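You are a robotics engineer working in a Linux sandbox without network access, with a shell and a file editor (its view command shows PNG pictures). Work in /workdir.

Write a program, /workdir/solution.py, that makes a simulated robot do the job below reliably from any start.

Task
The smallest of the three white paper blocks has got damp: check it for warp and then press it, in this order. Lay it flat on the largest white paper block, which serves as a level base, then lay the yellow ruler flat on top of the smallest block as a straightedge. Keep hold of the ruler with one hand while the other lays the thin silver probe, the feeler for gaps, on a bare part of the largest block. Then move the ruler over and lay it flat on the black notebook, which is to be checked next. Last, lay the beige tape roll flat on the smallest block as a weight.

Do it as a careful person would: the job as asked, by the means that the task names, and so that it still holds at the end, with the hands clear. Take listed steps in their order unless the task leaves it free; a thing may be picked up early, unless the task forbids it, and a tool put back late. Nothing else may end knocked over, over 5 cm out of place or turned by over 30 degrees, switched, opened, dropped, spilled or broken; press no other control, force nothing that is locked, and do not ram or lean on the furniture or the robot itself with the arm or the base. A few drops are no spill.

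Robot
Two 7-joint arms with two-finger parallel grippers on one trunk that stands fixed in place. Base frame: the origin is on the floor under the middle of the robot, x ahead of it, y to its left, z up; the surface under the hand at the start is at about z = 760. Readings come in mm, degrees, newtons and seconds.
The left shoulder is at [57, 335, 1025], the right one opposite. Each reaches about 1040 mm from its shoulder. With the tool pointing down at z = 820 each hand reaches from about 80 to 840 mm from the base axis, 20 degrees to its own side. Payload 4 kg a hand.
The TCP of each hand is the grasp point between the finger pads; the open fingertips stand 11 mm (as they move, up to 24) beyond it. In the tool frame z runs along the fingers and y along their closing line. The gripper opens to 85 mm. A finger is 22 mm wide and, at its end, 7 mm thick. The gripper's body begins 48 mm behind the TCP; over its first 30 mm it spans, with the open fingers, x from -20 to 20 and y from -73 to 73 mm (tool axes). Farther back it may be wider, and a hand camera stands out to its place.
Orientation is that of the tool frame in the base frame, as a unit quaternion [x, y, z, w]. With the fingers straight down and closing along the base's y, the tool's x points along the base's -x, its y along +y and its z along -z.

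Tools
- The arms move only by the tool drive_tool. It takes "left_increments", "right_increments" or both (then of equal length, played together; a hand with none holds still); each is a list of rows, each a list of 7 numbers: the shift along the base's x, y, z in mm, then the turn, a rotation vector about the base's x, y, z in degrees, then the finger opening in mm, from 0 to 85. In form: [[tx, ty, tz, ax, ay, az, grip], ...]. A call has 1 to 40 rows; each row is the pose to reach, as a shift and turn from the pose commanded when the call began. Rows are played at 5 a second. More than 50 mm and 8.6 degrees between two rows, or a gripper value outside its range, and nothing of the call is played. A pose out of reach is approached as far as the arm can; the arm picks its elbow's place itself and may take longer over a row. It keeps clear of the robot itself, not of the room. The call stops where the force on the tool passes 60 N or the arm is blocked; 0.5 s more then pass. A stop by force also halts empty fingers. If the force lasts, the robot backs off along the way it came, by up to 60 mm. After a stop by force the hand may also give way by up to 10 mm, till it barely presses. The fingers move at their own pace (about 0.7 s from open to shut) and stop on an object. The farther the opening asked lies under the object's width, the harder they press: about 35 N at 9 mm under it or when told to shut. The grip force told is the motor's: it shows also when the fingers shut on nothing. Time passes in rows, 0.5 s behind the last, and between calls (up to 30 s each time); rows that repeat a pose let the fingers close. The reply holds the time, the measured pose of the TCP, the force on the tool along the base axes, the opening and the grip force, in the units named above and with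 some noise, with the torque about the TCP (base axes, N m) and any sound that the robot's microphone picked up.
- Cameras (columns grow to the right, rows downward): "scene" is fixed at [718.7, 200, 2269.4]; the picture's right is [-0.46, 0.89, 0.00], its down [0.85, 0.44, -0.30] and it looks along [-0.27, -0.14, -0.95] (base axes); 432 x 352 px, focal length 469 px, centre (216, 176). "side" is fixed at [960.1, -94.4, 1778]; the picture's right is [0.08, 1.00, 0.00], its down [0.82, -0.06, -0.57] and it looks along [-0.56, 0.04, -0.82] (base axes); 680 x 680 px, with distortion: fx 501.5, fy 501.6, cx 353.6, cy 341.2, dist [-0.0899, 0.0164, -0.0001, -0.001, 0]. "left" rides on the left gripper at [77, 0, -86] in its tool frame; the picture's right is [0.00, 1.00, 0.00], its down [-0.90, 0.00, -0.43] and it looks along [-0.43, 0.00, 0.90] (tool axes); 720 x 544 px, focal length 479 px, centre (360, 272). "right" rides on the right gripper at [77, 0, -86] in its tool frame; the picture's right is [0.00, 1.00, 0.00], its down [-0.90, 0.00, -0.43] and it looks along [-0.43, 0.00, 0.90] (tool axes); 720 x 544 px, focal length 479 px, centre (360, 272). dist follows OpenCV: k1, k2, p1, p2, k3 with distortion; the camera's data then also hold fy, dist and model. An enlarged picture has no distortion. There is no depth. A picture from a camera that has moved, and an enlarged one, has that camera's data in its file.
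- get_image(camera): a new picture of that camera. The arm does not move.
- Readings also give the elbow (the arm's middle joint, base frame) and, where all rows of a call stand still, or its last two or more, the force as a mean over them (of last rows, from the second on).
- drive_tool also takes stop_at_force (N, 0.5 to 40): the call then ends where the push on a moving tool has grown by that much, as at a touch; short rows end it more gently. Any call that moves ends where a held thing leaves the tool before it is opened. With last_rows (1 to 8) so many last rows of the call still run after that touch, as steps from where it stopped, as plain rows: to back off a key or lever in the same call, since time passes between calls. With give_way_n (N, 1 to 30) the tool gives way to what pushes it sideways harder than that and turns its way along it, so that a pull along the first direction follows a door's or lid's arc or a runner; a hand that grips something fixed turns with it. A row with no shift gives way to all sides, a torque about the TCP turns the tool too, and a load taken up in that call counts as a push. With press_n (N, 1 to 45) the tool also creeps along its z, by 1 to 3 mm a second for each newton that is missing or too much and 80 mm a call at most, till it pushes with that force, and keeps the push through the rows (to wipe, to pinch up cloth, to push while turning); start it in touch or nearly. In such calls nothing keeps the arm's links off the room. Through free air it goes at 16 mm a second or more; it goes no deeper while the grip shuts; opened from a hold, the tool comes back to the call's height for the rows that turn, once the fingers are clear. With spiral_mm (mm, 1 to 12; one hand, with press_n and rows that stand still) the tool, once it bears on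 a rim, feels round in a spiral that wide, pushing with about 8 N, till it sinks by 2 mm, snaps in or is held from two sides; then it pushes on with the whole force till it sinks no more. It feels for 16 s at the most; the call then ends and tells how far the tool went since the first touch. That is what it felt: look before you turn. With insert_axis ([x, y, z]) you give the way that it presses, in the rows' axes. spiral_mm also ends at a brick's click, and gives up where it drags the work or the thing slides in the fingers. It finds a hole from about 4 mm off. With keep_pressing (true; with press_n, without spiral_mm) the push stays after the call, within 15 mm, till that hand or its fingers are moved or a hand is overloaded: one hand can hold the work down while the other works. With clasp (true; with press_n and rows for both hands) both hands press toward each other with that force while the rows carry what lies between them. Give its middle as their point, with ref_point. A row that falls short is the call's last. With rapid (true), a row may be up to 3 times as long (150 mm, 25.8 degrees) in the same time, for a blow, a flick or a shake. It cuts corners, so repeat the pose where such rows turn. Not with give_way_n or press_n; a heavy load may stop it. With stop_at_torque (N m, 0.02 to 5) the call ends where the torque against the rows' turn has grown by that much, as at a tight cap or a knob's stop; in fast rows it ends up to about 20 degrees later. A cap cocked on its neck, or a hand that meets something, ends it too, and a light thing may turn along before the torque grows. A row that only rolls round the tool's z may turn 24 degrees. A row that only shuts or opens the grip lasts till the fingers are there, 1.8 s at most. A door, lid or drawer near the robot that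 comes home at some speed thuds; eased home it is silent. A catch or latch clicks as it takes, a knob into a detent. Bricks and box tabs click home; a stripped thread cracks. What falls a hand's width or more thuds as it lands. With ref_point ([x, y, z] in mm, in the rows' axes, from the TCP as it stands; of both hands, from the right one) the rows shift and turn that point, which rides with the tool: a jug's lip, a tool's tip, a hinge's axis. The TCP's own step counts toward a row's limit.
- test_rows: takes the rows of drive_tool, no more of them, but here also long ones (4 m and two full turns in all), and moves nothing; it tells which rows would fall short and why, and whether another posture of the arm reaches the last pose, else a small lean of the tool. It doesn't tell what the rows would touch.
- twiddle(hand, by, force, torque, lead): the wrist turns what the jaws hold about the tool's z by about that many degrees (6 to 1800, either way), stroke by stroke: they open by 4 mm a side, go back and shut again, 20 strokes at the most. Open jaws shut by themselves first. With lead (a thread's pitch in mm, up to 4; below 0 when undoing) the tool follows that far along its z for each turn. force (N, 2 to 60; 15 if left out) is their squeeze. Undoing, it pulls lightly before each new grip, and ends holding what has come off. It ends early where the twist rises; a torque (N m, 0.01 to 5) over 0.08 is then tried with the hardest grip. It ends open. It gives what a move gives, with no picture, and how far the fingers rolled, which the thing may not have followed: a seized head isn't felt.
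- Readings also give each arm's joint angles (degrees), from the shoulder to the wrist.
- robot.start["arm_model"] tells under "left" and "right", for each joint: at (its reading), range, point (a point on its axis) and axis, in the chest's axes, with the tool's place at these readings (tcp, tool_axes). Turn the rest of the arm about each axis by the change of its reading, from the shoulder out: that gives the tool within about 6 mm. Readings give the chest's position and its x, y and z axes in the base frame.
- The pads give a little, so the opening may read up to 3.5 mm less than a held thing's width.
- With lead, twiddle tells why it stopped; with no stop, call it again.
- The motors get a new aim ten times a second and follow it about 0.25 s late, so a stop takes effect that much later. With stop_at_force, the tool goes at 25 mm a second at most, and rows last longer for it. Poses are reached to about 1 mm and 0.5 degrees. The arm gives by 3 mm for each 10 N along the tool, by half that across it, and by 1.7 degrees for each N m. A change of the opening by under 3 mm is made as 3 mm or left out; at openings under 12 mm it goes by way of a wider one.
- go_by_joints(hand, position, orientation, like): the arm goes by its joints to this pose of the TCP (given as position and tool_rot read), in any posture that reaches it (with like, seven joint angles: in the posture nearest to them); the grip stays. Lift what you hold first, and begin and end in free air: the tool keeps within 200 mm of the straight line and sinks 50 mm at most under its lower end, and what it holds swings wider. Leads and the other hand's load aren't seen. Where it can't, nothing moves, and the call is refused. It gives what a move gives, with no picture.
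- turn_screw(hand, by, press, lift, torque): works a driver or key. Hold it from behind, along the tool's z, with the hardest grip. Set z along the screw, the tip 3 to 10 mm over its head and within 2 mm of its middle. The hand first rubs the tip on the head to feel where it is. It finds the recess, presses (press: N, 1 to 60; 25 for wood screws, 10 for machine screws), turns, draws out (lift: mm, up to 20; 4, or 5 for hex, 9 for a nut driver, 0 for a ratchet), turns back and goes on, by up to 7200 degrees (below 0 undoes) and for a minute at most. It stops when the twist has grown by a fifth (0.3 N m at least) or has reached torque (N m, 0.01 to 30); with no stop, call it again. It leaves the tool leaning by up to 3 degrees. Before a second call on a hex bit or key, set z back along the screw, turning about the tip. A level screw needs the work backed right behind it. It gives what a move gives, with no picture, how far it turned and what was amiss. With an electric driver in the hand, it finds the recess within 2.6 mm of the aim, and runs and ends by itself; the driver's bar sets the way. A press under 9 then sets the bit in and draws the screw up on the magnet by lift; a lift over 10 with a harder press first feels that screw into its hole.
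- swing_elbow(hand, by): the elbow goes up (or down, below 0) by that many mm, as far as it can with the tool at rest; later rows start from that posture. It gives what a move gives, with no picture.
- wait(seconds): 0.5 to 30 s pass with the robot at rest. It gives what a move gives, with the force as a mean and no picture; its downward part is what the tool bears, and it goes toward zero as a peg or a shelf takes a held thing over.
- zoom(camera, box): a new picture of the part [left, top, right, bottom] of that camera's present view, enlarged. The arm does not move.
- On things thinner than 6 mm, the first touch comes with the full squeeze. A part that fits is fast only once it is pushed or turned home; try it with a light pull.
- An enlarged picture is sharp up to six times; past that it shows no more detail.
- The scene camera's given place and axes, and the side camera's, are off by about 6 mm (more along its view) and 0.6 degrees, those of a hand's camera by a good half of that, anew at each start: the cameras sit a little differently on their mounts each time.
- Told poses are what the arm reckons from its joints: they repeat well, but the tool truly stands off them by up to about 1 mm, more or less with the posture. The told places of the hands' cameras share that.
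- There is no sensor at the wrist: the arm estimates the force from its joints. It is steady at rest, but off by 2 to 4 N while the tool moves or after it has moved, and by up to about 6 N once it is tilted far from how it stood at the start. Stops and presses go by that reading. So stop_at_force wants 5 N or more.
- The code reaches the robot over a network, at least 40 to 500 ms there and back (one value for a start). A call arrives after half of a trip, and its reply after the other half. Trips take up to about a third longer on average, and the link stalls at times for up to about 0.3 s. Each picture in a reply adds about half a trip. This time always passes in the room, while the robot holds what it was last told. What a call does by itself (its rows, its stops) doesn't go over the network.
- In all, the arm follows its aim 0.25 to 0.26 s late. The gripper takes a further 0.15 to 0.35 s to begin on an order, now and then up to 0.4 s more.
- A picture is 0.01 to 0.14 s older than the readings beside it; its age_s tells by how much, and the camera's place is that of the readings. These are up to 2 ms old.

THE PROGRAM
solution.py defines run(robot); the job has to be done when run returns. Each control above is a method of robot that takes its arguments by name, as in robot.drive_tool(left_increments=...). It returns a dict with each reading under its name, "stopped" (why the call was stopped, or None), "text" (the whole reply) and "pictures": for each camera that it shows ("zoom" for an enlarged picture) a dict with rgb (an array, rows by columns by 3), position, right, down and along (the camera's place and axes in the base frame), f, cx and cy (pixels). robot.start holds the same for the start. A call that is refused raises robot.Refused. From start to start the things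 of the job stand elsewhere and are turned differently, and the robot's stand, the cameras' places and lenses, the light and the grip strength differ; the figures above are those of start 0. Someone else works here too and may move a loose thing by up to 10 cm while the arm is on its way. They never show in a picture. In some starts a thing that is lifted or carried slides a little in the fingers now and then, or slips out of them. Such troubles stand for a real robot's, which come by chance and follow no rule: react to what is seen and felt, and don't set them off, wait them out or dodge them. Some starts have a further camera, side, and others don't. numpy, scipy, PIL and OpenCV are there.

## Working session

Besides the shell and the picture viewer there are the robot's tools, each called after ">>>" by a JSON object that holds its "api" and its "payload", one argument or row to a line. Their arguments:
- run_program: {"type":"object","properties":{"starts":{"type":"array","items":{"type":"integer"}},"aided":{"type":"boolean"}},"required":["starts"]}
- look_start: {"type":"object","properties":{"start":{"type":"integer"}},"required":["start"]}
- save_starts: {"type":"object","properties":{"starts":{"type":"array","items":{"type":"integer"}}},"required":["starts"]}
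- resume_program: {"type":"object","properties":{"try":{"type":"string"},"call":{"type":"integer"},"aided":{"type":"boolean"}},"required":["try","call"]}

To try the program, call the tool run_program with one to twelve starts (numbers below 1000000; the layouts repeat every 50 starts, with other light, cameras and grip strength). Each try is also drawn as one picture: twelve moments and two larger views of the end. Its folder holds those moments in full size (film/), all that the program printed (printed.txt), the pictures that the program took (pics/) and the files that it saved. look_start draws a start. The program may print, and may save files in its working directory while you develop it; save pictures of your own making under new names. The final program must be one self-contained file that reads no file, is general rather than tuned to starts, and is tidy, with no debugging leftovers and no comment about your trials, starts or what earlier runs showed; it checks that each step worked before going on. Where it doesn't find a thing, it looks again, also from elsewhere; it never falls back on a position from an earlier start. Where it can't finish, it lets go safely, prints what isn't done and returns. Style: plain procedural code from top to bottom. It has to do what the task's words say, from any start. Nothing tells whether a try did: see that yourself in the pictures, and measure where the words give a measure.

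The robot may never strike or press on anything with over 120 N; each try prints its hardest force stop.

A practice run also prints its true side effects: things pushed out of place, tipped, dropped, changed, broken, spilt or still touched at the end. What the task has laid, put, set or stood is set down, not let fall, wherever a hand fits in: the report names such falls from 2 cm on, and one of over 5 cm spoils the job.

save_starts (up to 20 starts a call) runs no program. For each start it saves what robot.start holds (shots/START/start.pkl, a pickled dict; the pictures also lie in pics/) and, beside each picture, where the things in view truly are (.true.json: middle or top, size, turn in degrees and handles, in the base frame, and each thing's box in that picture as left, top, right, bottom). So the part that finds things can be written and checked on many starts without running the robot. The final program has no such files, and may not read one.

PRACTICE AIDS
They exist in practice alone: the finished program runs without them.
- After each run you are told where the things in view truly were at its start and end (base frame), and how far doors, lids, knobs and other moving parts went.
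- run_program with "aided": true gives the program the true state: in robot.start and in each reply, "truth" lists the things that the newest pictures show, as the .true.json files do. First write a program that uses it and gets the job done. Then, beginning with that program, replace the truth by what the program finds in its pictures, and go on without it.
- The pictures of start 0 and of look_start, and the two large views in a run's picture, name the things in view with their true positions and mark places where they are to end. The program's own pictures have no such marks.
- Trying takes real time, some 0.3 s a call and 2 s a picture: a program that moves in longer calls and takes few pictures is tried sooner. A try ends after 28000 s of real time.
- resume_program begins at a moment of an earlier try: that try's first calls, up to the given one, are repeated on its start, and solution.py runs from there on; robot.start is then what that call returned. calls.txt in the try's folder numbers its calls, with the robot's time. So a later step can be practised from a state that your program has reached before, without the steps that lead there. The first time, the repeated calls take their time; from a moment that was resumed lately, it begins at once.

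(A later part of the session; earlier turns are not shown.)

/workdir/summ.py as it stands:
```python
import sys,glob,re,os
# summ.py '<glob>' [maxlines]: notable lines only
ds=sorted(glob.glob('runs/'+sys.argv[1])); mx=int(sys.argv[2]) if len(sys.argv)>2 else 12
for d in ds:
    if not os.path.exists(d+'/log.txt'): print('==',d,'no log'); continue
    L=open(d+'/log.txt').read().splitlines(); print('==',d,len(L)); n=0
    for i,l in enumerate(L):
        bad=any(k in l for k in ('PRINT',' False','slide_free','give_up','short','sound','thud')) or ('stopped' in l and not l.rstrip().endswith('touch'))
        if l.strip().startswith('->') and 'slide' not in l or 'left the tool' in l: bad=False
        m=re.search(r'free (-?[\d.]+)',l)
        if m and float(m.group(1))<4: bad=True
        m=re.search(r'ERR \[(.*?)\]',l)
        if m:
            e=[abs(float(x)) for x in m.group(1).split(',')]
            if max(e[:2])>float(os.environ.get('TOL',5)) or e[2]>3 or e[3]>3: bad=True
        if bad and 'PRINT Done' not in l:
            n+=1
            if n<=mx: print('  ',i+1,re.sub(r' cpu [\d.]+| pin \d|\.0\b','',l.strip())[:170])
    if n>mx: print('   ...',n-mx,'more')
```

>>> {"api": "run_program", "payload": {
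  "starts": [66,68,75,76,77,78,79,100],
  "aided": true
}}

```text
start 66: the program ran to its end; ended at 340 s after 218 calls; force stops 0; side effects: none; picture: runs/018_start66/film.png
truly, at the start (base frame, mm): postcard block middle [470.0, -150.0, 765.0], turned -90.0 degrees; large paper block middle [480.0, 100.0, 765.0], turned -90.0 degrees; ruler middle [560.0, 400.0, 761.0], turned -90.0 degrees; stirring probe middle [583.0, -188.0, 764.0], turned 124.0 degrees; notebook middle [423.0, 410.0, 766.0], turned -170.0 degrees; masking tape middle [409.0, -331.0, 772.0], turned 57.0 degrees; burnt sienna tube middle [678.0, -188.0, 768.0], turned -94.0 degrees; palette tin middle [680.0, -70.0, 767.0], turned -90.0 degrees; cerulean blue tube middle [684.0, -225.0, 768.0], turned -87.0 degrees; burnt sienna tube cap middle [715.0, -190.0, 770.0], turned -94.0 degrees; quinacridone gold tube middle [684.0, 106.0, 766.0], turned 3.0 degrees; quinacridone gold half pan middle [698.0, 260.0, 765.0], turned 12.0 degrees; cerulean blue tube cap middle [721.0, -223.0, 770.0], turned -87.0 degrees; alizarin crimson half pan middle [708.0, 209.0, 765.0], turned -91.0 degrees; ultramarine blue half pan middle [707.0, 182.0, 765.0], turned -84.0 degrees; french ultramarine half pan middle [703.0, 158.0, 765.0], turned -84.0 degrees
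truly, at the end (base frame, mm): postcard block middle [480.0, 140.0, 775.0], turned -89.0 degrees; large paper block middle [480.0, 100.0, 765.0], turned -90.0 degrees; ruler middle [455.0, 457.0, 774.0], turned -82.0 degrees; stirring probe middle [481.0, 3.0, 773.0], turned -180.0 degrees; notebook middle [459.0, 461.0, 766.0], turned -172.0 degrees; masking tape middle [479.0, 139.0, 792.0], turned 58.0 degrees; watercolor block middle [695.0, 500.0, 765.0], turned -87.0 degrees; pencil middle [710.0, -370.0, 764.0], turned 6.0 degrees; fine marker middle [684.0, -297.0, 765.0], turned -96.0 degrees; sponge middle [665.0, 655.0, 776.0]; arylide yellow deep half pan middle [717.0, 317.0, 765.0], turned 4.0 degrees; quinacridone gold half pan middle [698.0, 260.0, 765.0], turned 12.0 degrees; quinacridone burnt orange half pan middle [714.0, 275.0, 765.0], turned -55.0 degrees; cerulean blue tube middle [684.0, -225.0, 768.0], turned -87.0 degrees; marker cap middle [734.0, -301.0, 765.0], turned -96.0 degrees; quinacridone red half pan middle [716.0, 250.0, 765.0], turned -98.0 degrees
truly, parts that move: palette tin lid turns from 0 (shut) to 182 (open) degrees: 182 at the start, 182 to 182 on the way, 182 at the end
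The ruler is not in the left hand.
The fingers met something beside the ruler.
The fingers met something beside the ruler.
The probe is not in the right hand.
The ruler is not in the left hand.
The ruler is not in the left hand.
The ruler is not in the left hand.
The ruler is not in the left hand.
The notebook is not under the ruler as it should be.
Done.

start 68: the program ran to its end; ended at 208 s after 129 calls; force stops 0; side effects: none; picture: runs/018_start68/film.png
truly, at the start (base frame, mm): postcard block middle [355.0, -304.0, 765.0], turned 93.0 degrees; large paper block middle [403.0, 50.0, 765.0], turned 81.0 degrees; ruler middle [528.0, 550.0, 761.0], turned -92.0 degrees; stirring probe middle [487.0, -276.0, 764.0], turned 117.0 degrees; notebook middle [397.0, 521.0, 766.0], turned 178.0 degrees; masking tape middle [397.0, -509.0, 772.0], turned 128.0 degrees; quinacridone gold half pan middle [648.0, 210.0, 765.0], turned 12.0 degrees; naphthol red half pan middle [658.0, 180.0, 765.0], turned -92.0 degrees; alizarin crimson half pan middle [658.0, 159.0, 765.0], turned -91.0 degrees; quinacridone burnt orange half pan middle [664.0, 225.0, 765.0], turned -55.0 degrees; quinacridone red half pan middle [666.0, 200.0, 765.0], turned -98.0 degrees; ultramarine blue half pan middle [657.0, 132.0, 765.0], turned -84.0 degrees; arylide yellow deep half pan middle [667.0, 267.0, 765.0], turned 4.0 degrees; french ultramarine half pan middle [653.0, 108.0, 765.0], turned -84.0 degrees; quinacridone gold tube middle [634.0, 56.0, 766.0], turned 3.0 degrees; sap green half pan middle [655.0, 88.0, 765.0], turned -92.0 degrees
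truly, at the end (base frame, mm): postcard block middle [405.0, 87.0, 775.0], turned 81.0 degrees; large paper block middle [403.0, 50.0, 765.0], turned 81.0 degrees; ruler middle [394.0, 521.0, 774.0], turned -92.0 degrees; stirring probe middle [385.0, -49.0, 773.0], turned 171.0 degrees; notebook middle [397.0, 521.0, 766.0], turned 178.0 degrees; masking tape middle [406.0, 85.0, 792.0], turned 125.0 degrees; watercolor block middle [645.0, 450.0, 765.0], turned -87.0 degrees; sponge middle [615.0, 603.0, 776.0]; fine marker middle [634.0, -347.0, 765.0], turned -96.0 degrees; pencil middle [660.0, -420.0, 764.0], turned 6.0 degrees; cerulean blue tube middle [634.0, -275.0, 768.0], turned -87.0 degrees; marker cap middle [684.0, -351.0, 765.0], turned -96.0 degrees; burnt sienna tube middle [628.0, -238.0, 768.0], turned -94.0 degrees; cerulean blue tube cap middle [671.0, -273.0, 770.0], turned -87.0 degrees; arylide yellow deep half pan middle [667.0, 267.0, 765.0], turned 4.0 degrees; round brush middle [743.0, 451.0, 764.0], turned 91.0 degrees
truly, parts that move: palette tin lid turns from 0 (shut) to 182 (open) degrees: 182 at the start, 182 to 182 on the way, 182 at the end; scale tare button slides from 0 (shut) to 2 (open) mm: -0 at the start, -0 to -0 on the way, -0 at the end
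The ruler is not in the left hand.
The notebook is not under the ruler as it should be.
Done.

start 75: the program ran to its end; ended at 259 s after 159 calls; force stops 0; side effects: none; picture: runs/018_start75/film.png
truly, at the start (base frame, mm): postcard block middle [475.0, -264.0, 765.0], turned 74.0 degrees; large paper block middle [511.0, 73.0, 765.0], turned -166.0 degrees; ruler middle [623.0, 364.0, 761.0], turned -86.0 degrees; stirring probe middle [571.0, -315.0, 764.0], turned 83.0 degrees; notebook middle [467.0, 371.0, 766.0], turned 2.0 degrees; masking tape middle [471.0, -436.0, 772.0], turned -94.0 degrees; quinacridone gold tube middle [734.0, 106.0, 766.0], turned 3.0 degrees; quinacridone gold half pan middle [748.0, 260.0, 765.0], turned 12.0 degrees; french ultramarine half pan middle [753.0, 158.0, 765.0], turned -84.0 degrees; ultramarine blue half pan middle [757.0, 182.0, 765.0], turned -84.0 degrees; alizarin crimson half pan middle [758.0, 209.0, 765.0], turned -91.0 degrees; naphthol red half pan middle [758.0, 230.0, 765.0], turned -92.0 degrees; sap green half pan middle [755.0, 138.0, 765.0], turned -92.0 degrees; fine marker middle [734.0, -297.0, 765.0], turned -96.0 degrees; burnt sienna tube middle [728.0, -188.0, 768.0], turned -94.0 degrees; cerulean blue tube middle [734.0, -225.0, 768.0], turned -87.0 degrees
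truly, at the end (base frame, mm): postcard block middle [556.0, 89.0, 775.0], turned 102.0 degrees; large paper block middle [511.0, 73.0, 765.0], turned -166.0 degrees; ruler middle [472.0, 373.0, 774.0], turned -88.0 degrees; stirring probe middle [417.0, 49.0, 773.0], turned 105.0 degrees; notebook middle [467.0, 371.0, 766.0], turned 2.0 degrees; masking tape middle [556.0, 88.0, 792.0], turned -93.0 degrees; watercolor block middle [745.0, 500.0, 765.0], turned -87.0 degrees; pencil middle [760.0, -370.0, 764.0], turned 6.0 degrees; sponge middle [715.0, 655.0, 776.0]; fine marker middle [734.0, -297.0, 765.0], turned -96.0 degrees; arylide yellow deep half pan middle [767.0, 317.0, 765.0], turned 4.0 degrees; quinacridone gold half pan middle [748.0, 260.0, 765.0], turned 12.0 degrees; quinacridone burnt orange half pan middle [764.0, 275.0, 765.0], turned -55.0 degrees; cerulean blue tube middle [734.0, -225.0, 768.0], turned -87.0 degrees; marker cap middle [784.0, -301.0, 765.0], turned -96.0 degrees; quinacridone red half pan middle [766.0, 250.0, 765.0], turned -98.0 degrees
truly, parts that move: palette tin lid turns from 0 (shut) to 182 (open) degrees: 182 at the start, 182 to 182 on the way, 182 at the end
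The probe is not in the right hand.
The small block is not under the ruler as it should be.
The notebook is not under the ruler as it should be.
The notebook is not under the ruler as it should be.
Done.

start 76: the program ran to its end; ended at 337 s after 215 calls; force stops 0; side effects: none; picture: runs/018_start76/film.png
truly, at the start (base frame, mm): postcard block middle [520.0, -200.0, 765.0], turned -90.0 degrees; large paper block middle [496.0, 39.0, 765.0], turned 98.0 degrees; ruler middle [610.0, 350.0, 761.0], turned -90.0 degrees; stirring probe middle [635.0, -234.0, 764.0], turned 115.0 degrees; notebook middle [503.0, 371.0, 766.0], turned -6.0 degrees; masking tape middle [520.0, -423.0, 772.0], turned -49.0 degrees; quinacridone gold half pan middle [748.0, 210.0, 765.0], turned 12.0 degrees; naphthol red half pan middle [758.0, 180.0, 765.0], turned -92.0 degrees; burnt sienna tube middle [728.0, -238.0, 768.0], turned -94.0 degrees; quinacridone burnt orange half pan middle [764.0, 225.0, 765.0], turned -55.0 degrees; alizarin crimson half pan middle [758.0, 159.0, 765.0], turned -91.0 degrees; quinacridone red half pan middle [766.0, 200.0, 765.0], turned -98.0 degrees; ultramarine blue half pan middle [757.0, 132.0, 765.0], turned -84.0 degrees; arylide yellow deep half pan middle [767.0, 267.0, 765.0], turned 4.0 degrees; cerulean blue tube middle [734.0, -275.0, 768.0], turned -87.0 degrees; french ultramarine half pan middle [753.0, 108.0, 765.0], turned -84.0 degrees
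truly, at the end (base frame, mm): postcard block middle [493.0, 77.0, 775.0], turned -83.0 degrees; large paper block middle [496.0, 39.0, 765.0], turned 98.0 degrees; ruler middle [507.0, 370.0, 774.0], turned -96.0 degrees; stirring probe middle [506.0, -61.0, 773.0], turned -172.0 degrees; notebook middle [503.0, 371.0, 766.0], turned -6.0 degrees; masking tape middle [492.0, 77.0, 792.0], turned -50.0 degrees; sponge middle [715.0, 605.0, 776.0]; watercolor block middle [745.0, 450.0, 765.0], turned -87.0 degrees; fine marker middle [734.0, -347.0, 765.0], turned -96.0 degrees; pencil middle [760.0, -420.0, 764.0], turned 6.0 degrees; cerulean blue tube middle [734.0, -275.0, 768.0], turned -87.0 degrees; burnt sienna tube middle [728.0, -238.0, 768.0], turned -94.0 degrees; marker cap middle [784.0, -351.0, 765.0], turned -96.0 degrees; cerulean blue tube cap middle [771.0, -273.0, 770.0], turned -87.0 degrees; arylide yellow deep half pan middle [767.0, 267.0, 765.0], turned 4.0 degrees; burnt sienna tube cap middle [765.0, -240.0, 770.0], turned -94.0 degrees
truly, parts that move: palette tin lid turns from 0 (shut) to 182 (open) degrees: 182 at the start, 182 to 182 on the way, 182 at the end
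The ruler is not in the left hand.
The small block is not under the ruler as it should be.
The fingers met something beside the ruler.
The ruler is not in the left hand.
Done.

start 77: the program ran to its end; ended at 248 s after 152 calls; force stops 0; side effects: none; picture: runs/018_start77/film.png
truly, at the start (base frame, mm): postcard block middle [488.0, -186.0, 765.0], turned 5.0 degrees; large paper block middle [474.0, 29.0, 765.0], turned 155.0 degrees; ruler middle [460.0, 229.0, 761.0], turned 1.0 degrees; stirring probe middle [576.0, -349.0, 764.0], turned -86.0 degrees; notebook middle [459.0, 447.0, 766.0], turned -52.0 degrees; masking tape middle [467.0, -382.0, 772.0], turned -143.0 degrees; quinacridone gold half pan middle [698.0, 210.0, 765.0], turned 12.0 degrees; naphthol red half pan middle [708.0, 180.0, 765.0], turned -92.0 degrees; alizarin crimson half pan middle [708.0, 159.0, 765.0], turned -91.0 degrees; ultramarine blue half pan middle [707.0, 132.0, 765.0], turned -84.0 degrees; quinacridone red half pan middle [717.0, 199.0, 765.0], turned -98.0 degrees; french ultramarine half pan middle [703.0, 108.0, 765.0], turned -84.0 degrees; quinacridone burnt orange half pan middle [714.0, 225.0, 765.0], turned -56.0 degrees; quinacridone gold tube middle [684.0, 56.0, 766.0], turned 3.0 degrees; sap green half pan middle [705.0, 88.0, 765.0], turned -92.0 degrees; arylide yellow deep half pan middle [717.0, 266.0, 765.0], turned 4.0 degrees
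truly, at the end (base frame, mm): postcard block middle [437.0, 45.0, 775.0], turned -24.0 degrees; large paper block middle [474.0, 29.0, 765.0], turned 155.0 degrees; ruler middle [461.0, 444.0, 774.0], turned 39.0 degrees; stirring probe middle [564.0, -12.0, 773.0], turned -115.0 degrees; notebook middle [459.0, 447.0, 766.0], turned -52.0 degrees; masking tape middle [437.0, 45.0, 792.0], turned -144.0 degrees; watercolor block middle [695.0, 450.0, 765.0], turned -87.0 degrees; sponge middle [665.0, 605.0, 776.0]; fine marker middle [684.0, -347.0, 765.0], turned -96.0 degrees; pencil middle [710.0, -420.0, 764.0], turned 6.0 degrees; cerulean blue tube middle [684.0, -275.0, 768.0], turned -87.0 degrees; marker cap middle [734.0, -352.0, 765.0], turned -96.0 degrees; burnt sienna tube middle [678.0, -238.0, 768.0], turned -94.0 degrees; cerulean blue tube cap middle [721.0, -273.0, 770.0], turned -87.0 degrees; arylide yellow deep half pan middle [717.0, 266.0, 765.0], turned 4.0 degrees; burnt sienna tube cap middle [715.0, -240.0, 770.0], turned -94.0 degrees
truly, parts that move: palette tin lid turns from 0 (shut) to 182 (open) degrees: 182 at the start, 182 to 182 on the way, 182 at the end
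The notebook is not under the ruler as it should be.
The small block is not under the tape as it should be.
Done.

start 78: the program ran to its end; ended at 206 s after 130 calls; force stops 0; side effects: none; picture: runs/018_start78/film.png
truly, at the start (base frame, mm): postcard block middle [516.0, -329.0, 765.0], turned -83.0 degrees; large paper block middle [519.0, 31.0, 765.0], turned -83.0 degrees; ruler middle [610.0, 350.0, 761.0], turned -90.0 degrees; stirring probe middle [647.0, -211.0, 764.0], turned -93.0 degrees; notebook middle [489.0, 333.0, 766.0], turned 173.0 degrees; masking tape middle [491.0, -516.0, 772.0], turned -164.0 degrees; quinacridone gold tube middle [734.0, 56.0, 766.0], turned 3.0 degrees; french ultramarine half pan middle [753.0, 108.0, 765.0], turned -84.0 degrees; ultramarine blue half pan middle [757.0, 132.0, 765.0], turned -84.0 degrees; sap green half pan middle [755.0, 88.0, 765.0], turned -92.0 degrees; alizarin crimson half pan middle [758.0, 159.0, 765.0], turned -91.0 degrees; leaf green half pan middle [755.0, 65.0, 765.0], turned -88.0 degrees; quinacridone gold half pan middle [748.0, 210.0, 765.0], turned 12.0 degrees; naphthol red half pan middle [758.0, 180.0, 765.0], turned -92.0 degrees; burnt sienna tube middle [728.0, -238.0, 768.0], turned -94.0 degrees; quinacridone red half pan middle [766.0, 200.0, 765.0], turned -98.0 degrees
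truly, at the end (base frame, mm): postcard block middle [514.0, 69.0, 775.0], turned -84.0 degrees; large paper block middle [519.0, 31.0, 765.0], turned -83.0 degrees; ruler middle [487.0, 335.0, 774.0], turned -98.0 degrees; stirring probe middle [532.0, -69.0, 773.0], turned 7.0 degrees; notebook middle [489.0, 333.0, 766.0], turned 173.0 degrees; masking tape middle [513.0, 70.0, 792.0], turned -164.0 degrees; sponge middle [715.0, 605.0, 776.0]; watercolor block middle [745.0, 450.0, 765.0], turned -87.0 degrees; fine marker middle [734.0, -347.0, 765.0], turned -96.0 degrees; pencil middle [760.0, -420.0, 764.0], turned 6.0 degrees; cerulean blue tube middle [734.0, -275.0, 768.0], turned -87.0 degrees; burnt sienna tube middle [728.0, -238.0, 768.0], turned -94.0 degrees; marker cap middle [784.0, -351.0, 765.0], turned -96.0 degrees; cerulean blue tube cap middle [771.0, -273.0, 770.0], turned -87.0 degrees; arylide yellow deep half pan middle [767.0, 267.0, 765.0], turned 4.0 degrees; burnt sienna tube cap middle [765.0, -240.0, 770.0], turned -94.0 degrees
truly, parts that move: palette tin lid turns from 0 (shut) to 182 (open) degrees: 182 at the start, 182 to 182 on the way, 182 at the end
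The notebook is not under the ruler as it should be.
The notebook is not under the ruler as it should be.
Done.

start 79: the program ran to its end; ended at 451 s after 307 calls; force stops 0; side effects: none; picture: runs/018_start79/film.png
truly, at the start (base frame, mm): postcard block middle [420.0, -250.0, 765.0], turned -90.0 degrees; large paper block middle [430.0, 0.0, 765.0], turned -90.0 degrees; ruler middle [510.0, 300.0, 761.0], turned -90.0 degrees; stirring probe middle [510.0, -250.0, 764.0], turned -90.0 degrees; notebook middle [381.0, 523.0, 766.0], turned -12.0 degrees; masking tape middle [479.0, -434.0, 772.0], turned -150.0 degrees; palette tin middle [630.0, -170.0, 767.0], turned -90.0 degrees; burnt sienna tube middle [628.0, -288.0, 768.0], turned -94.0 degrees; burnt sienna tube cap middle [665.0, -290.0, 770.0], turned -94.0 degrees; cerulean blue tube middle [634.0, -325.0, 768.0], turned -87.0 degrees; palette tin lid middle [703.0, -170.0, 766.0], turned to 182.0 degrees (shut 0.0, open 182.0); cerulean blue tube cap middle [671.0, -323.0, 770.0], turned -87.0 degrees; quinacridone gold tube cap middle [666.0, -22.0, 764.0], turned -90.0 degrees; fine marker middle [634.0, -397.0, 765.0], turned -96.0 degrees; quinacridone gold tube middle [634.0, 6.0, 766.0], turned 3.0 degrees; leaf green half pan middle [655.0, 15.0, 765.0], turned -88.0 degrees
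truly, at the end (base frame, mm): postcard block middle [427.0, 41.0, 775.0], turned -89.0 degrees; large paper block middle [430.0, 0.0, 765.0], turned -90.0 degrees; ruler middle [385.0, 523.0, 774.0], turned -102.0 degrees; stirring probe middle [430.0, -97.0, 773.0], turned 0.0 degrees; notebook middle [381.0, 523.0, 766.0], turned -12.0 degrees; masking tape middle [425.0, 40.0, 792.0], turned -150.0 degrees; sponge middle [615.0, 555.0, 776.0]; fine marker middle [634.0, -397.0, 765.0], turned -96.0 degrees; watercolor block middle [645.0, 400.0, 765.0], turned -87.0 degrees; pencil middle [660.0, -470.0, 764.0], turned 6.0 degrees; cerulean blue tube middle [634.0, -325.0, 768.0], turned -87.0 degrees; burnt sienna tube middle [628.0, -288.0, 768.0], turned -94.0 degrees; marker cap middle [684.0, -402.0, 765.0], turned -96.0 degrees; cerulean blue tube cap middle [671.0, -323.0, 770.0], turned -87.0 degrees; burnt sienna tube cap middle [665.0, -290.0, 770.0], turned -94.0 degrees; round brush middle [743.0, 401.0, 764.0], turned 91.0 degrees
truly, parts that move: palette tin lid turns from 0 (shut) to 182 (open) degrees: 182 at the start, 182 to 182 on the way, 182 at the end
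The ruler is not in the left hand.
The ruler is not in the left hand.
The ruler is not in the left hand.
The small block is not under the ruler as it should be.
The ruler is not in the left hand.
The notebook is not under the ruler as it should be.
The ruler is not in the left hand.
The ruler is not in the left hand.
The ruler is not in the left hand.
Done.

start 100: the program ran to its end; ended at 236 s after 166 calls; force stops 0; side effects: none; picture: runs/018_start100/film.png
truly, at the start (base frame, mm): postcard block middle [447.0, -120.0, 765.0], turned 1.0 degrees; large paper block middle [415.0, 67.0, 765.0], turned 175.0 degrees; ruler middle [510.0, 350.0, 761.0], turned -90.0 degrees; stirring probe middle [363.0, -321.0, 764.0], turned 159.0 degrees; notebook middle [379.0, 493.0, 766.0], turned 1.0 degrees; masking tape middle [420.0, -501.0, 772.0], turned 104.0 degrees; palette tin middle [630.0, -120.0, 767.0], turned -90.0 degrees; burnt sienna tube middle [628.0, -238.0, 768.0], turned -94.0 degrees; cerulean blue tube middle [634.0, -275.0, 768.0], turned -87.0 degrees; burnt sienna tube cap middle [665.0, -240.0, 770.0], turned -94.0 degrees; cerulean blue tube cap middle [671.0, -273.0, 770.0], turned -87.0 degrees; palette tin lid middle [703.0, -120.0, 766.0], turned to 182.0 degrees (shut 0.0, open 182.0); fine marker middle [634.0, -347.0, 765.0], turned -96.0 degrees; quinacridone gold half pan middle [648.0, 210.0, 765.0], turned 12.0 degrees; naphthol red half pan middle [658.0, 180.0, 765.0], turned -92.0 degrees; quinacridone burnt orange half pan middle [664.0, 225.0, 765.0], turned -56.0 degrees
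truly, at the end (base frame, mm): postcard block middle [455.0, 62.0, 775.0], turned -3.0 degrees; large paper block middle [415.0, 67.0, 765.0], turned 175.0 degrees; ruler middle [383.0, 494.0, 774.0], turned -89.0 degrees; stirring probe middle [316.0, 79.0, 773.0], turned 85.0 degrees; notebook middle [379.0, 493.0, 766.0], turned 1.0 degrees; masking tape middle [453.0, 60.0, 792.0], turned 101.0 degrees; watercolor block middle [645.0, 450.0, 765.0], turned -87.0 degrees; fine marker middle [634.0, -347.0, 765.0], turned -96.0 degrees; sponge middle [615.0, 605.0, 776.0]; pencil middle [660.0, -420.0, 764.0], turned 6.0 degrees; cerulean blue tube middle [634.0, -275.0, 768.0], turned -87.0 degrees; marker cap middle [684.0, -352.0, 765.0], turned -96.0 degrees; burnt sienna tube middle [628.0, -238.0, 768.0], turned -94.0 degrees; cerulean blue tube cap middle [671.0, -273.0, 770.0], turned -87.0 degrees; round brush middle [743.0, 451.0, 764.0], turned 91.0 degrees; burnt sienna tube cap middle [665.0, -240.0, 770.0], turned -94.0 degrees
truly, parts that move: palette tin lid turns from 0 (shut) to 182 (open) degrees: 182 at the start, 182 to 182 on the way, 182 at the end
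The notebook is not under the ruler as it should be.
The notebook is not under the ruler as it should be.
The small block is not under the tape as it should be.
The small block is not under the tape as it should be.
Done.
```

```bash
cd /workdir && python3 summ.py '018_*' 14
```

```text
== runs/018_start100 324
   120 PRINT INJECT ('ruler', 'notebook') [-43. -42.]
   127 confirm notebook False [340.4, 449.1, 95.1, 760] ERR [-38.6, -43.9, 4.1, 0] seen 0.31 agree 0.00 worst 0.00 at [340, 449, 95, 760]
   128 PRINT The notebook is not under the ruler as it should be.
   133 recognise notebook False [340.4, 449.1, 95.1, 760] ERR [-38.6, -43.9, 4.1, 0] seen 0.30 agree 0.99 worst 0.99 at [385, 479, 92, 760]
   137 recognise notebook False [340.4, 449.1, 95.1, 760] ERR [-38.6, -43.9, 4.1, 0] seen 0.31 agree 0.99 worst 0.99 at [385, 487, 92, 760]
   151 confirm notebook False [384, 491.5, 91.2, 760] ERR [5, -1.5, 0.2, 0] seen 0.18 agree 0.80 worst 0.54 at [381, 491, 91, 760]
   152 PRINT The notebook is not under the ruler as it should be.
   159 recognise notebook False [384, 491.5, 91.2, 760] ERR [5, -1.5, 0.2, 0] seen 0.06 agree 1.00 worst 1.00 at [377, 493, 92, 760]
   163 recognise notebook False [384, 491.5, 91.2, 760] ERR [5, -1.5, 0.2, 0] seen 0.13 agree 1.00 worst 1.00 at [384, 493, 91, 760]
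   167 recognise notebook False [384, 491.5, 91.2, 760] ERR [5, -1.5, 0.2, 0] seen 0.13 agree 1.00 worst 1.00 at [384, 493, 91, 760]
   171 recognise notebook False [384, 491.5, 91.2, 760] ERR [5, -1.5, 0.2, 0] seen 0.25 agree 1.00 worst 1.00 at [384, 493, 91, 760]
   175 recognise notebook False [384, 491.5, 91.2, 760] ERR [5, -1.5, 0.2, 0] seen 0.31 agree 1.00 worst 1.00 at [384, 493, 91, 760]
   179 recognise notebook False [384, 491.5, 91.2, 760] ERR [5, -1.5, 0.2, 0] seen 0.31 agree 1.00 worst 1.00 at [384, 493, 91, 760]
   225 PRINT INJECT ('tape', 'small block') [-43. -15.]
   ... 5 more
== runs/018_start66 429
   89 PRINT INJECT ('ruler', 'small block') [-24. -57.]
   93 PRINT The ruler is not in the left hand.
   100 recognise ruler True [508.1, 231.8, 46.6, 772.3] ERR [-4.9, -7.2, 0.6, -4.3] seen 1.00 agree 0.94 worst 0.00 at [508, 232, 47, 772]
   105 confirm ruler True [507.2, 232.7, 45.1, 772] ERR [-5.8, -6.3, -0.9, -4.6] seen 0.57 agree 0.98 worst 0.96 at [507, 233, 45, 772]
   109 PRINT The fingers met something beside the ruler.
   115 recognise ruler True [513.3, 236.6, 46.8, 772] ERR [0.3, -2.4, 0.8, -4.6] seen 1.00 agree 0.95 worst 0.00 at [513, 237, 47, 772]
   120 confirm ruler True [511.8, 238.1, 45, 771.8] ERR [-1.2, -0.9, -1, -4.8] seen 0.66 agree 0.98 worst 0.97 at [512, 238, 45, 772]
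   124 PRINT The fingers met something beside the ruler.
   138 confirm small block False [455.7, 82.2, 94.2, 770] ERR [-24.3, -56.8, 3.2, 0] seen 0.70 agree 0.31 worst 0.00 at [448, 90, 92, 770]
   185 PRINT The probe is not in the right hand.
   193 PRINT The ruler is not in the left hand.
   207 confirm probe True [501.4, -11.2, 181.5, 770] ERR [0.4, 3.6, 3.5, 0.6] seen 0.36 agree 0.94 worst 0.90 at [501, -11, 182, 770]
   235 PRINT The ruler is not in the left hand.
   259 PRINT The ruler is not in the left hand.
   ... 8 more
== runs/018_start68 251
   90 PRINT The ruler is not in the left hand.
   98 grip ruler mid [24.  -1.5] turn 0 open 42 free 2
   149 PRINT INJECT ('ruler', 'notebook') [-31. -79.]
   156 confirm notebook False [361.1, 441.9, 85.1, 760] ERR [-35.9, -79.1, -2.9, 0] seen 0.30 agree 0.00 worst 0.00 at [361, 442, 85, 760]
   157 PRINT The notebook is not under the ruler as it should be.
   162 recognise notebook False [361.1, 441.9, 85.1, 760] ERR [-35.9, -79.1, -2.9, 0] seen 0.17 agree 1.00 worst 1.00 at [392, 490, 88, 760]
   166 recognise notebook False [361.1, 441.9, 85.1, 760] ERR [-35.9, -79.1, -2.9, 0] seen 0.17 agree 1.00 worst 1.00 at [392, 490, 88, 760]
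   208 confirm tape False [398.8, -509, 0, 760] ERR [-33.2, -68, 0, 0.4] seen 0.31 agree 0.00 worst 0.00 at [399, -509, 0, 760]
== runs/018_start75 310
   76 PRINT The probe is not in the right hand.
   115 PRINT INJECT ('ruler', 'small block') [-62. -21.]
   120 confirm small block False [492.4, 67.8, 99.7, 770] ERR [-62.6, -21.2, -2.3, 0] seen 0.28 agree 0.12 worst 0.00 at [492, 68, 102, 770]
   121 PRINT The small block is not under the ruler as it should be.
   190 PRINT INJECT ('ruler', 'notebook') [14. 91.]
   197 confirm notebook False [482.1, 461.4, 95.5, 760] ERR [15.1, 90.4, 3.5, 0] seen 0.30 agree 0.00 worst 0.00 at [482, 461, 95, 760]
   198 PRINT The notebook is not under the ruler as it should be.
   203 recognise notebook False [482.1, 461.4, 95.5, 760] ERR [15.1, 90.4, 3.5, 0] seen 0.09 agree 1.00 worst 1.00 at [490, 372, 92, 760]
   207 recognise notebook False [482.1, 461.4, 95.5, 760] ERR [15.1, 90.4, 3.5, 0] seen 0.15 agree 1.00 worst 1.00 at [469, 371, 91, 760]
   211 recognise notebook False [482.1, 461.4, 95.5, 760] ERR [15.1, 90.4, 3.5, 0] seen 0.15 agree 1.00 worst 1.00 at [468, 371, 90, 760]
   219 confirm notebook False [471.5, 371, 92.2, 760] ERR [4.5, 0, 0.2, 0] seen 0.31 agree 0.66 worst 0.36 at [472, 371, 92, 760]
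   220 PRINT The notebook is not under the ruler as it should be.
   225 recognise notebook False [471.5, 371, 92.2, 760] ERR [4.5, 0, 0.2, 0] seen 0.08 agree 1.00 worst 1.00 at [424, 368, 92, 760]
   229 recognise notebook False [471.5, 371, 92.2, 760] ERR [4.5, 0, 0.2, 0] seen 0.13 agree 1.00 worst 1.00 at [467, 368, 91, 760]
   ... 6 more
== runs/018_start76 415
   65 confirm probe True [645.1, -259.1, 114.5, 760] ERR [0.8, -5.1, -0.5, -0.4] seen 0.43 agree 0.99 worst 0.99 at [645, -259, 115, 760]
   75 slide_free left ruler
   76 42 t82.7 slide_free |l [610.8, 350.1, 849.7] y-0 F[-0.7, -0.6, -0.7] g0 j148
   81 46 t92 slide_free |l [634.6, 349.7, 786.6] y-0 F[-4.8, 0.9, 8.7] g0 j148
   83 47 t93.7 slide_free |l [634.3, 350.4, 844.4] y-0 F[0.6, 0, 0.2] g0 j150
   84 -> slide_free True
   104 PRINT INJECT ('ruler', 'small block') [ -2. -66.]
   108 PRINT The ruler is not in the left hand.
   115 recognise ruler True [574.4, 197.4, 56.1, 771.1] ERR [0.4, -2.6, 1.1, -3.5] seen 1.00 agree 0.97 worst 0.66 at [574, 197, 56, 771]
   120 confirm ruler True [574.1, 197.6, 54.6, 770.9] ERR [0.1, -2.4, -0.4, -3.7] seen 0.61 agree 0.96 worst 0.92 at [574, 198, 55, 771]
   124 confirm ruler True [573.4, 198.1, 55.4, 770.9] ERR [-0.6, -1.9, 0.4, -3.7] seen 0.17 agree 1.00 worst 1.00 at [573, 198, 55, 771]
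   135 confirm small block False [491, 10.2, 98.5, 770] ERR [-1, -66.8, 1.5, 0] seen 0.40 agree 0.29 worst 0.16 at [494, 11, 101, 770]
   136 PRINT The small block is not under the ruler as it should be.
   163 PRINT The fingers met something beside the ruler.
   ... 23 more
== runs/018_start77 295
   120 confirm probe False [574.2, 8.1, -114.8, 770] ERR [-0.1, 0.2, 0.2, 0.6] seen 0.36 agree 0.62 worst 0.04 at [572, 9, -116, 770]
   180 PRINT INJECT ('ruler', 'notebook') [78. -4.]
   187 confirm notebook False [538, 441.2, 37.2, 760] ERR [79, -5.8, -0.8, 0] seen 0.35 agree 0.00 worst 0.00 at [538, 441, 37, 760]
   188 PRINT The notebook is not under the ruler as it should be.
   193 recognise notebook False [538, 441.2, 37.2, 760] ERR [79, -5.8, -0.8, 0] seen 0.10 agree 1.00 worst 1.00 at [452, 455, 38, 760]
   239 PRINT INJECT ('tape', 'small block') [ 31. -11.]
   244 confirm small block False [469.2, 33, -24.7, 770] ERR [32.2, -12, -0.7, 0] seen 0.31 agree 0.52 worst 0.20 at [468, 32, -23, 770]
   245 PRINT The small block is not under the tape as it should be.
== runs/018_start78 256
   74 grip ruler mid [-0.  -1.5] turn 0 open 42 free 3
   84 confirm ruler False [609.2, 347.4, 90, 760] ERR [-25.8, 50.4, 1, 0.4] seen 0.20 agree 0.44 worst 0.00 at [617, 347, 89, 760]
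   137 PRINT INJECT ('ruler', 'notebook') [-28.  55.]
   144 confirm notebook False [459.8, 388, 79.8, 760] ERR [-29.2, 55, -3.2, 0] seen 0.32 agree 0.00 worst 0.00 at [460, 388, 80, 760]
   145 PRINT The notebook is not under the ruler as it should be.
   150 recognise notebook True [483.7, 333.4, 83.5, 760] ERR [-5.3, 0.4, 0.5, 0] seen 0.18 agree 1.00 worst 1.00 at [484, 333, 83, 760]
   160 confirm notebook False [486.1, 333.1, 82.9, 760] ERR [-2.9, 0.1, -0.1, 0] seen 0.15 agree 0.78 worst 0.56 at [483, 333, 83, 760]
   161 PRINT The notebook is not under the ruler as it should be.
   168 recognise notebook False [486.1, 333.1, 82.9, 760] ERR [-2.9, 0.1, -0.1, 0] seen 0.07 agree 1.00 worst 1.00 at [448, 336, 83, 760]
   172 recognise notebook False [486.1, 333.1, 82.9, 760] ERR [-2.9, 0.1, -0.1, 0] seen 0.13 agree 1.00 worst 1.00 at [493, 331, 83, 760]
   176 recognise notebook False [486.1, 333.1, 82.9, 760] ERR [-2.9, 0.1, -0.1, 0] seen 0.13 agree 1.00 worst 1.00 at [493, 331, 83, 760]
   180 recognise notebook False [486.1, 333.1, 82.9, 760] ERR [-2.9, 0.1, -0.1, 0] seen 0.23 agree 1.00 worst 1.00 at [486, 332, 83, 760]
   184 recognise notebook False [486.1, 333.1, 82.9, 760] ERR [-2.9, 0.1, -0.1, 0] seen 0.29 agree 1.00 worst 1.00 at [486, 332, 83, 760]
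   188 recognise notebook False [486.1, 333.1, 82.9, 760] ERR [-2.9, 0.1, -0.1, 0] seen 0.29 agree 1.00 worst 1.00 at [486, 332, 83, 760]
   ... 1 more
== runs/018_start79 601
   33 confirm small block False [419.4, -249.8, 90.2, 760] ERR [64.4, 54.2, 0.2, 0] seen 0.38 agree 0.31 worst 0.00 at [421, -252, 97, 760]
   107 PRINT The ruler is not in the left hand.
   128 PRINT INJECT ('ruler', 'small block') [ -4. -65.]
   132 PRINT The ruler is not in the left hand.
   158 PRINT The ruler is not in the left hand.
   185 confirm small block False [422.2, -26.6, 86.7, 770] ERR [-7.8, -50.6, -3.3, 0] seen 0.32 agree 0.71 worst 0.00 at [430, -19, 90, 770]
   186 PRINT The small block is not under the ruler as it should be.
   256 PRINT INJECT ('ruler', 'notebook') [-38.  34.]
   262 PRINT The ruler is not in the left hand.
   287 confirm notebook False [343.8, 557.1, 76.7, 760] ERR [-37.2, 34.1, -1.3, 0] seen 0.29 agree 0.00 worst 0.00 at [344, 557, 77, 760]
   288 PRINT The notebook is not under the ruler as it should be.
   387 PRINT The ruler is not in the left hand.
   452 PRINT The ruler is not in the left hand.
   477 PRINT The ruler is not in the left hand.
   ... 8 more
```

View /workdir/runs/018_start79/film.png

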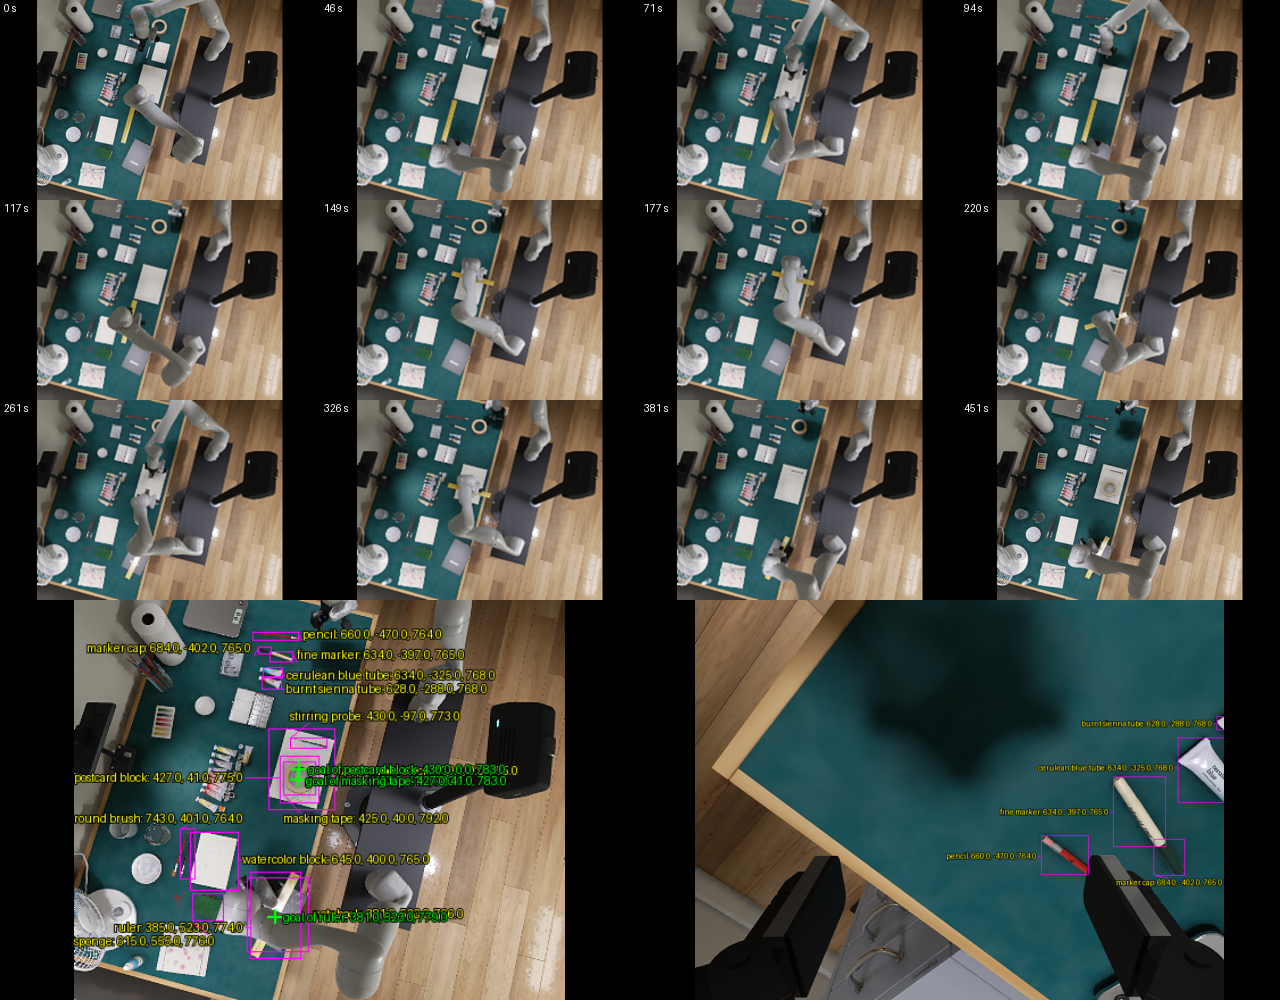

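```bash
cd /workdir && sed -n 286,385p runs/018_start79/log.txt | grep -v "^    view" | cut -c1-200
```

```text
   confirm notebook False [343.8, 557.1, 76.7, 760.0] ERR [-37.2, 34.1, -1.3, 0.0] cpu 0.0 seen 0.29 agree 0.00 worst 0.00 pin 0 at [344.0, 557.0, 77.0, 760.0]
PRINT The notebook is not under the ruler as it should be.
find_under_load left notebook
    151 t233.1 shift_load |l [424.9, 620.0, 818.9] y67 F[-0.5, -2.0, 0.4] g33.9 j123 
        >> ruler [425.0, 621.0, 797.0] -114.0 tilt 0
   recognise notebook True [383.8, 523.0, 78.1, 760.0] ERR [2.8, -0.0, 0.1, 0.0] cpu 0.2 seen 0.27 agree 1.00 worst 1.00 pin 1 at [384.0, 523.0, 78.0, 760.0]
    153 t235.2 lay_on |l [383.7, 523.0, 819.4] y78 F[-0.9, -2.4, 0.3] g33.9 j103 
        >> ruler [384.0, 524.0, 798.0] -102.0 tilt 0
   confirm notebook True [383.7, 523.0, 78.3, 760.0] ERR [2.7, -0.0, 0.3, 0.0] cpu 0.0 seen 0.32 agree 1.00 worst 1.00 pin 0 at [384.0, 523.0, 78.0, 760.0]
    155 t236.2 lay_on |l [384.2, 522.3, 818.7] y79 F[0.3, -1.3, 0.9] g33.9 j102 
    156 t238.8 touch_down |l [383.9, 522.8, 796.1] y79 F[1.5, -1.2, 1.7] g33.9 j100 stopped in row 10 (left hand): touch
        >> ruler [384.0, 524.0, 774.0] -102.0 tilt 0
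   confirm notebook True [383.9, 522.9, 78.3, 760.0] ERR [2.9, -0.1, 0.3, 0.0] cpu 0.1 seen 0.18 agree 1.00 worst 1.00 pin 0 at [384.0, 523.0, 78.0, 760.0]
  -> lay_on True
    158 t240.5 set_grip |l [383.9, 522.8, 796.2] y79 F[1.5, -1.2, 1.2] g45.9 j100 
    159 t242.1 let_go |l [383.9, 522.4, 866.5] y79 F[0.0, -1.8, 0.6] g45.9 j107 
locate left notebook ruler
    160 t243.9 locate |l [355.1, 498.7, 1054.4] y40 F[-1.2, -1.1, 0.7] g84.9 j159 
   confirm notebook True [382.0, 521.8, 78.3, 760.0] ERR [1.0, -1.2, 0.3, 0.0] cpu 0.0 seen 0.87 agree 0.89 worst 0.67 pin 1 at [382.0, 522.0, 78.0, 760.0]
   confirm ruler True [382.9, 523.4, 78.6, 772.5] ERR [-1.1, -0.6, 0.6, -0.1] cpu 0.0 seen 1.00 agree 1.00 worst 1.00 pin 1 at [383.0, 523.0, 79.0, 772.0]
    162 t245.4 park |l [440.3, 459.7, 978.9] y45 F[-0.5, -1.1, 1.7] g84.9 j132 
locate right large block small block probe
    163 t248.2 locate |r [389.7, -44.0, 1053.7] y30 F[-3.0, 0.1, 0.1] g84.9 j140 
   confirm large block True [427.4, 1.0, 90.1, 760.0] ERR [-2.6, 1.0, 0.1, 0.0] cpu 0.0 seen 1.00 agree 1.00 worst 0.99 pin 1 at [427.0, 1.0, 90.0, 760.0]
   confirm small block True [428.4, 19.9, 90.5, 770.0] ERR [-2.6, 0.9, 0.5, 0.0] cpu 0.0 seen 1.00 agree 1.00 worst 0.99 pin 1 at [428.0, 20.0, 91.0, 770.0]
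   confirm probe True [404.3, -98.1, 0.2, 770.0] ERR [-1.7, 0.9, 0.2, 0.6] cpu 0.1 seen 1.00 agree 1.00 worst 1.00 pin 0 at [404.0, -98.0, 0.0, 770.0]
   grip small block mid [0. 0.] turn 0.0 open None free 13.0
try_clasp
    165 t251.8 try_clasp |l [427.5, 113.7, 851.2] y1 F[0.4, 0.0, 0.7] g0.0 j124 |r [429.1, -73.7, 850.0] y0 F[-2.3, -0.6, -0.1] g0.0 j117 
   confirm small block True [430.1, 19.8, 90.7, 770.0] ERR [-0.9, 0.8, 0.7, 0.0] cpu 0.1 seen 1.00 agree 0.97 worst 0.87 pin 1 at [430.0, 20.0, 91.0, 770.0]
    168 t253.3 try_clasp |l [429.0, 111.2, 822.1] y1 F[2.1, 0.2, 2.5] g0.0 j122 |r [430.6, -71.5, 822.6] y0 F[-1.5, -1.1, 2.2] g0.0 j116 
    169 t256.4 try_clasp |l [429.2, 111.8, 796.9] y1 F[-0.1, -0.6, 2.4] g0.0 j121 |r [431.7, -72.9, 797.7] y1 F[-0.7, -1.1, 1.1] g0.0 j114 
   confirm small block True [430.8, 19.5, 89.6, 770.0] ERR [-0.2, 0.5, -0.4, 0.0] cpu 0.1 seen 0.39 agree 1.00 worst 1.00 pin 1 at [431.0, 20.0, 90.0, 770.0]
    172 t260.6 clasp_move |l [429.5, 103.9, 796.4] y1 F[-0.3, 21.1, 5.0] g0.0 j118 |r [432.6, -65.0, 796.8] y0 F[-1.5, -22.9, 5.7] g0.0 j113 
    173 t262.8 clasp_move |l [429.4, 103.4, 815.8] y1 F[-0.3, 21.9, -0.3] g0.0 j119 |r [433.4, -65.0, 815.7] y0 F[-0.9, -22.0, -0.6] g0.0 j114 
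        >> postcard block [432.0, 19.0, 794.0] -89.0 tilt 0
  -> try_clasp True
    174 t264.4 clasp_move |l [424.4, 124.8, 815.7] y2 F[-0.4, 20.2, -0.3] g0.0 j120 |r [430.0, -43.3, 816.3] y1 F[0.0, -24.5, -0.4] g0.0 j112 
        >> postcard block [427.0, 41.0, 794.0] -88.0 tilt 0
   confirm large block True [427.4, 1.0, 89.8, 760.0] ERR [-2.6, 1.0, -0.2, 0.0] cpu 0.1 seen 0.09 agree 1.00 worst 1.00 pin 0 at [427.0, 1.0, 90.0, 760.0]
    177 t267.3 clasp_move |l [424.0, 124.9, 797.1] y2 F[0.0, 20.0, 0.4] g0.0 j119 |r [429.9, -43.3, 796.6] y1 F[-1.1, -22.4, 1.9] g0.0 j111 
        >> postcard block [427.0, 41.0, 775.0] -88.0 tilt 0
    178 t269.1 unclasp |l [423.6, 134.9, 806.5] y1 F[0.9, 0.4, 2.1] g0.0 j122 |r [428.5, -53.4, 806.4] y2 F[-0.9, 0.7, 0.0] g0.0 j114 
    179 t270.4 unclasp |l [423.8, 135.0, 848.1] y1 F[1.3, -0.6, 0.5] g0.0 j125 |r [429.3, -53.0, 848.9] y1 F[-2.1, -1.2, -2.2] g0.0 j116 
    180 t271.2 lay_small_block |l [423.7, 134.7, 847.7] y1 F[1.1, -0.5, 0.7] g0.0 j125 |r [429.3, -52.9, 847.7] y2 F[-1.9, -1.8, -1.0] g0.0 j116 
    181 t273.5 park |l [440.2, 460.8, 980.5] y45 F[-0.9, -1.3, 3.1] g0.0 j132 
locate right large block small block
    182 t275.4 locate |r [396.8, 0.0, 1053.7] y34 F[-0.4, 0.1, 0.3] g85.2 j141 
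   confirm large block True [428.2, 0.5, 90.1, 760.0] ERR [-1.8, 0.5, 0.1, 0.0] cpu 0.0 seen 0.92 agree 1.00 worst 1.00 pin 1 at [428.0, 0.0, 90.0, 760.0]
   confirm small block True [424.0, 42.0, 91.4, 770.0] ERR [-2.0, 1.0, 0.4, 0.0] cpu 0.0 seen 0.80 agree 1.00 worst 0.99 pin 1 at [424.0, 42.0, 91.0, 770.0]
    184 t276.4 park |l [439.8, 460.5, 980.2] y45 F[1.6, -2.1, 1.3] g0.0 j132 
pick_up right probe
   grip probe mid [0. 0.] turn 0.0 open 24.5 free 39.0
try_pinch right probe
    185 t278.3 try_pinch |r [403.5, -98.1, 848.6] y-0 F[-1.0, 0.7, 2.5] g24.9 j108 
   confirm probe True [403.3, -98.5, 0.0, 770.0] ERR [-2.7, 0.5, 0.0, 0.6] cpu 0.1 seen 0.88 agree 0.88 worst 0.86 pin 0 at [403.0, -98.0, 0.0, 770.0]
    187 t279.6 try_pinch |r [403.4, -98.8, 819.4] y-0 F[-2.1, -0.9, -0.9] g24.9 j106 
    188 t282.4 touch_down |r [403.7, -97.8, 793.7] y0 F[-1.0, 0.3, 3.3] g24.9 j103 stopped in row 11 (right hand): touch
   confirm probe True [403.0, -99.2, 0.5, 770.0] ERR [-3.0, -0.2, 0.5, 0.6] cpu 0.2 seen 0.39 agree 0.87 worst 0.74 pin 0 at [403.0, -99.0, 0.0, 770.0]
    190 t283.6 shut_on |r [403.7, -98.0, 793.7] y0 F[-1.6, 0.0, 5.0] g24.9 j103 
    191 t285.7 set_grip |r [403.8, -98.3, 794.0] y0 F[-1.9, -0.9, 4.7] g7.2 j103 
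    192 t287.1 try_pinch |r [403.8, -98.9, 819.5] y0 F[-0.1, 1.8, -1.1] g7.2 j106 
        >> stirring probe [427.0, -99.0, 799.0] 0.0 tilt 31
  -> try_pinch True
    193 t290.3 park |r [391.5, -309.8, 819.5] y-90 F[-1.4, 1.9, -0.3] g7.2 j61 
        >> stirring probe [392.0, -333.0, 798.0] -90.0 tilt 31
    194 t293.5 park |r [378.8, -519.4, 819.9] y-180 F[0.1, 1.3, 0.8] g7.2 j28 
        >> stirring probe [355.0, -520.0, 799.0] -180.0 tilt 31
pick_up left ruler
   grip ruler mid [0.  1.5] turn 0.0 open 42.0 free 8.2
try_pinch left ruler
    195 t295.4 try_pinch |l [380.7, 523.1, 846.5] y79 F[1.2, -1.1, 1.0] g42.3 j105 
   confirm ruler True [383.4, 523.3, 78.5, 772.5] ERR [-0.6, -0.7, 0.5, -0.1] cpu 0.0 seen 0.57 agree 1.00 worst 1.00 pin 0 at [383.0, 523.0, 79.0, 772.0]
    197 t296.6 try_pinch |l [382.5, 524.1, 817.9] y79 F[-0.4, -1.4, 1.7] g42.3 j103 
    198 t299.4 touch_down |l [382.3, 523.4, 795.0] y79 F[-1.7, -2.1, 1.1] g42.3 j100 stopped in row 11 (left hand): touch
   confirm ruler True [383.5, 523.3, 78.5, 772.5] ERR [-0.5, -0.7, 0.5, -0.1] cpu 0.0 seen 0.19 agree 1.00 worst 1.00 pin 0 at [384.0, 523.0, 78.0, 772.0]
    200 t300.4 shut_on |l [382.4, 523.7, 794.9] y79 F[-1.7, -3.8, 4.6] g42.3 j100 
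    201 t302.2 set_grip |l [382.8, 523.9, 796.1] y78 F[-2.3, -3.7, 7.9] g33.9 j100 
    202 t303.5 try_pinch |l [382.3, 524.1, 815.6] y78 F[0.5, -0.1, 0.8] g33.9 j102 
        >> ruler [382.0, 524.0, 794.0] -102.0 tilt 0
  -> try_pinch True
lay_on left small block
    203 t308.1 lay_on |l [424.5, 48.1, 818.8] y0 F[1.1, -2.3, 0.7] g19.2 j105 stopped in row 20 (left hand): the held thing left the tool
```

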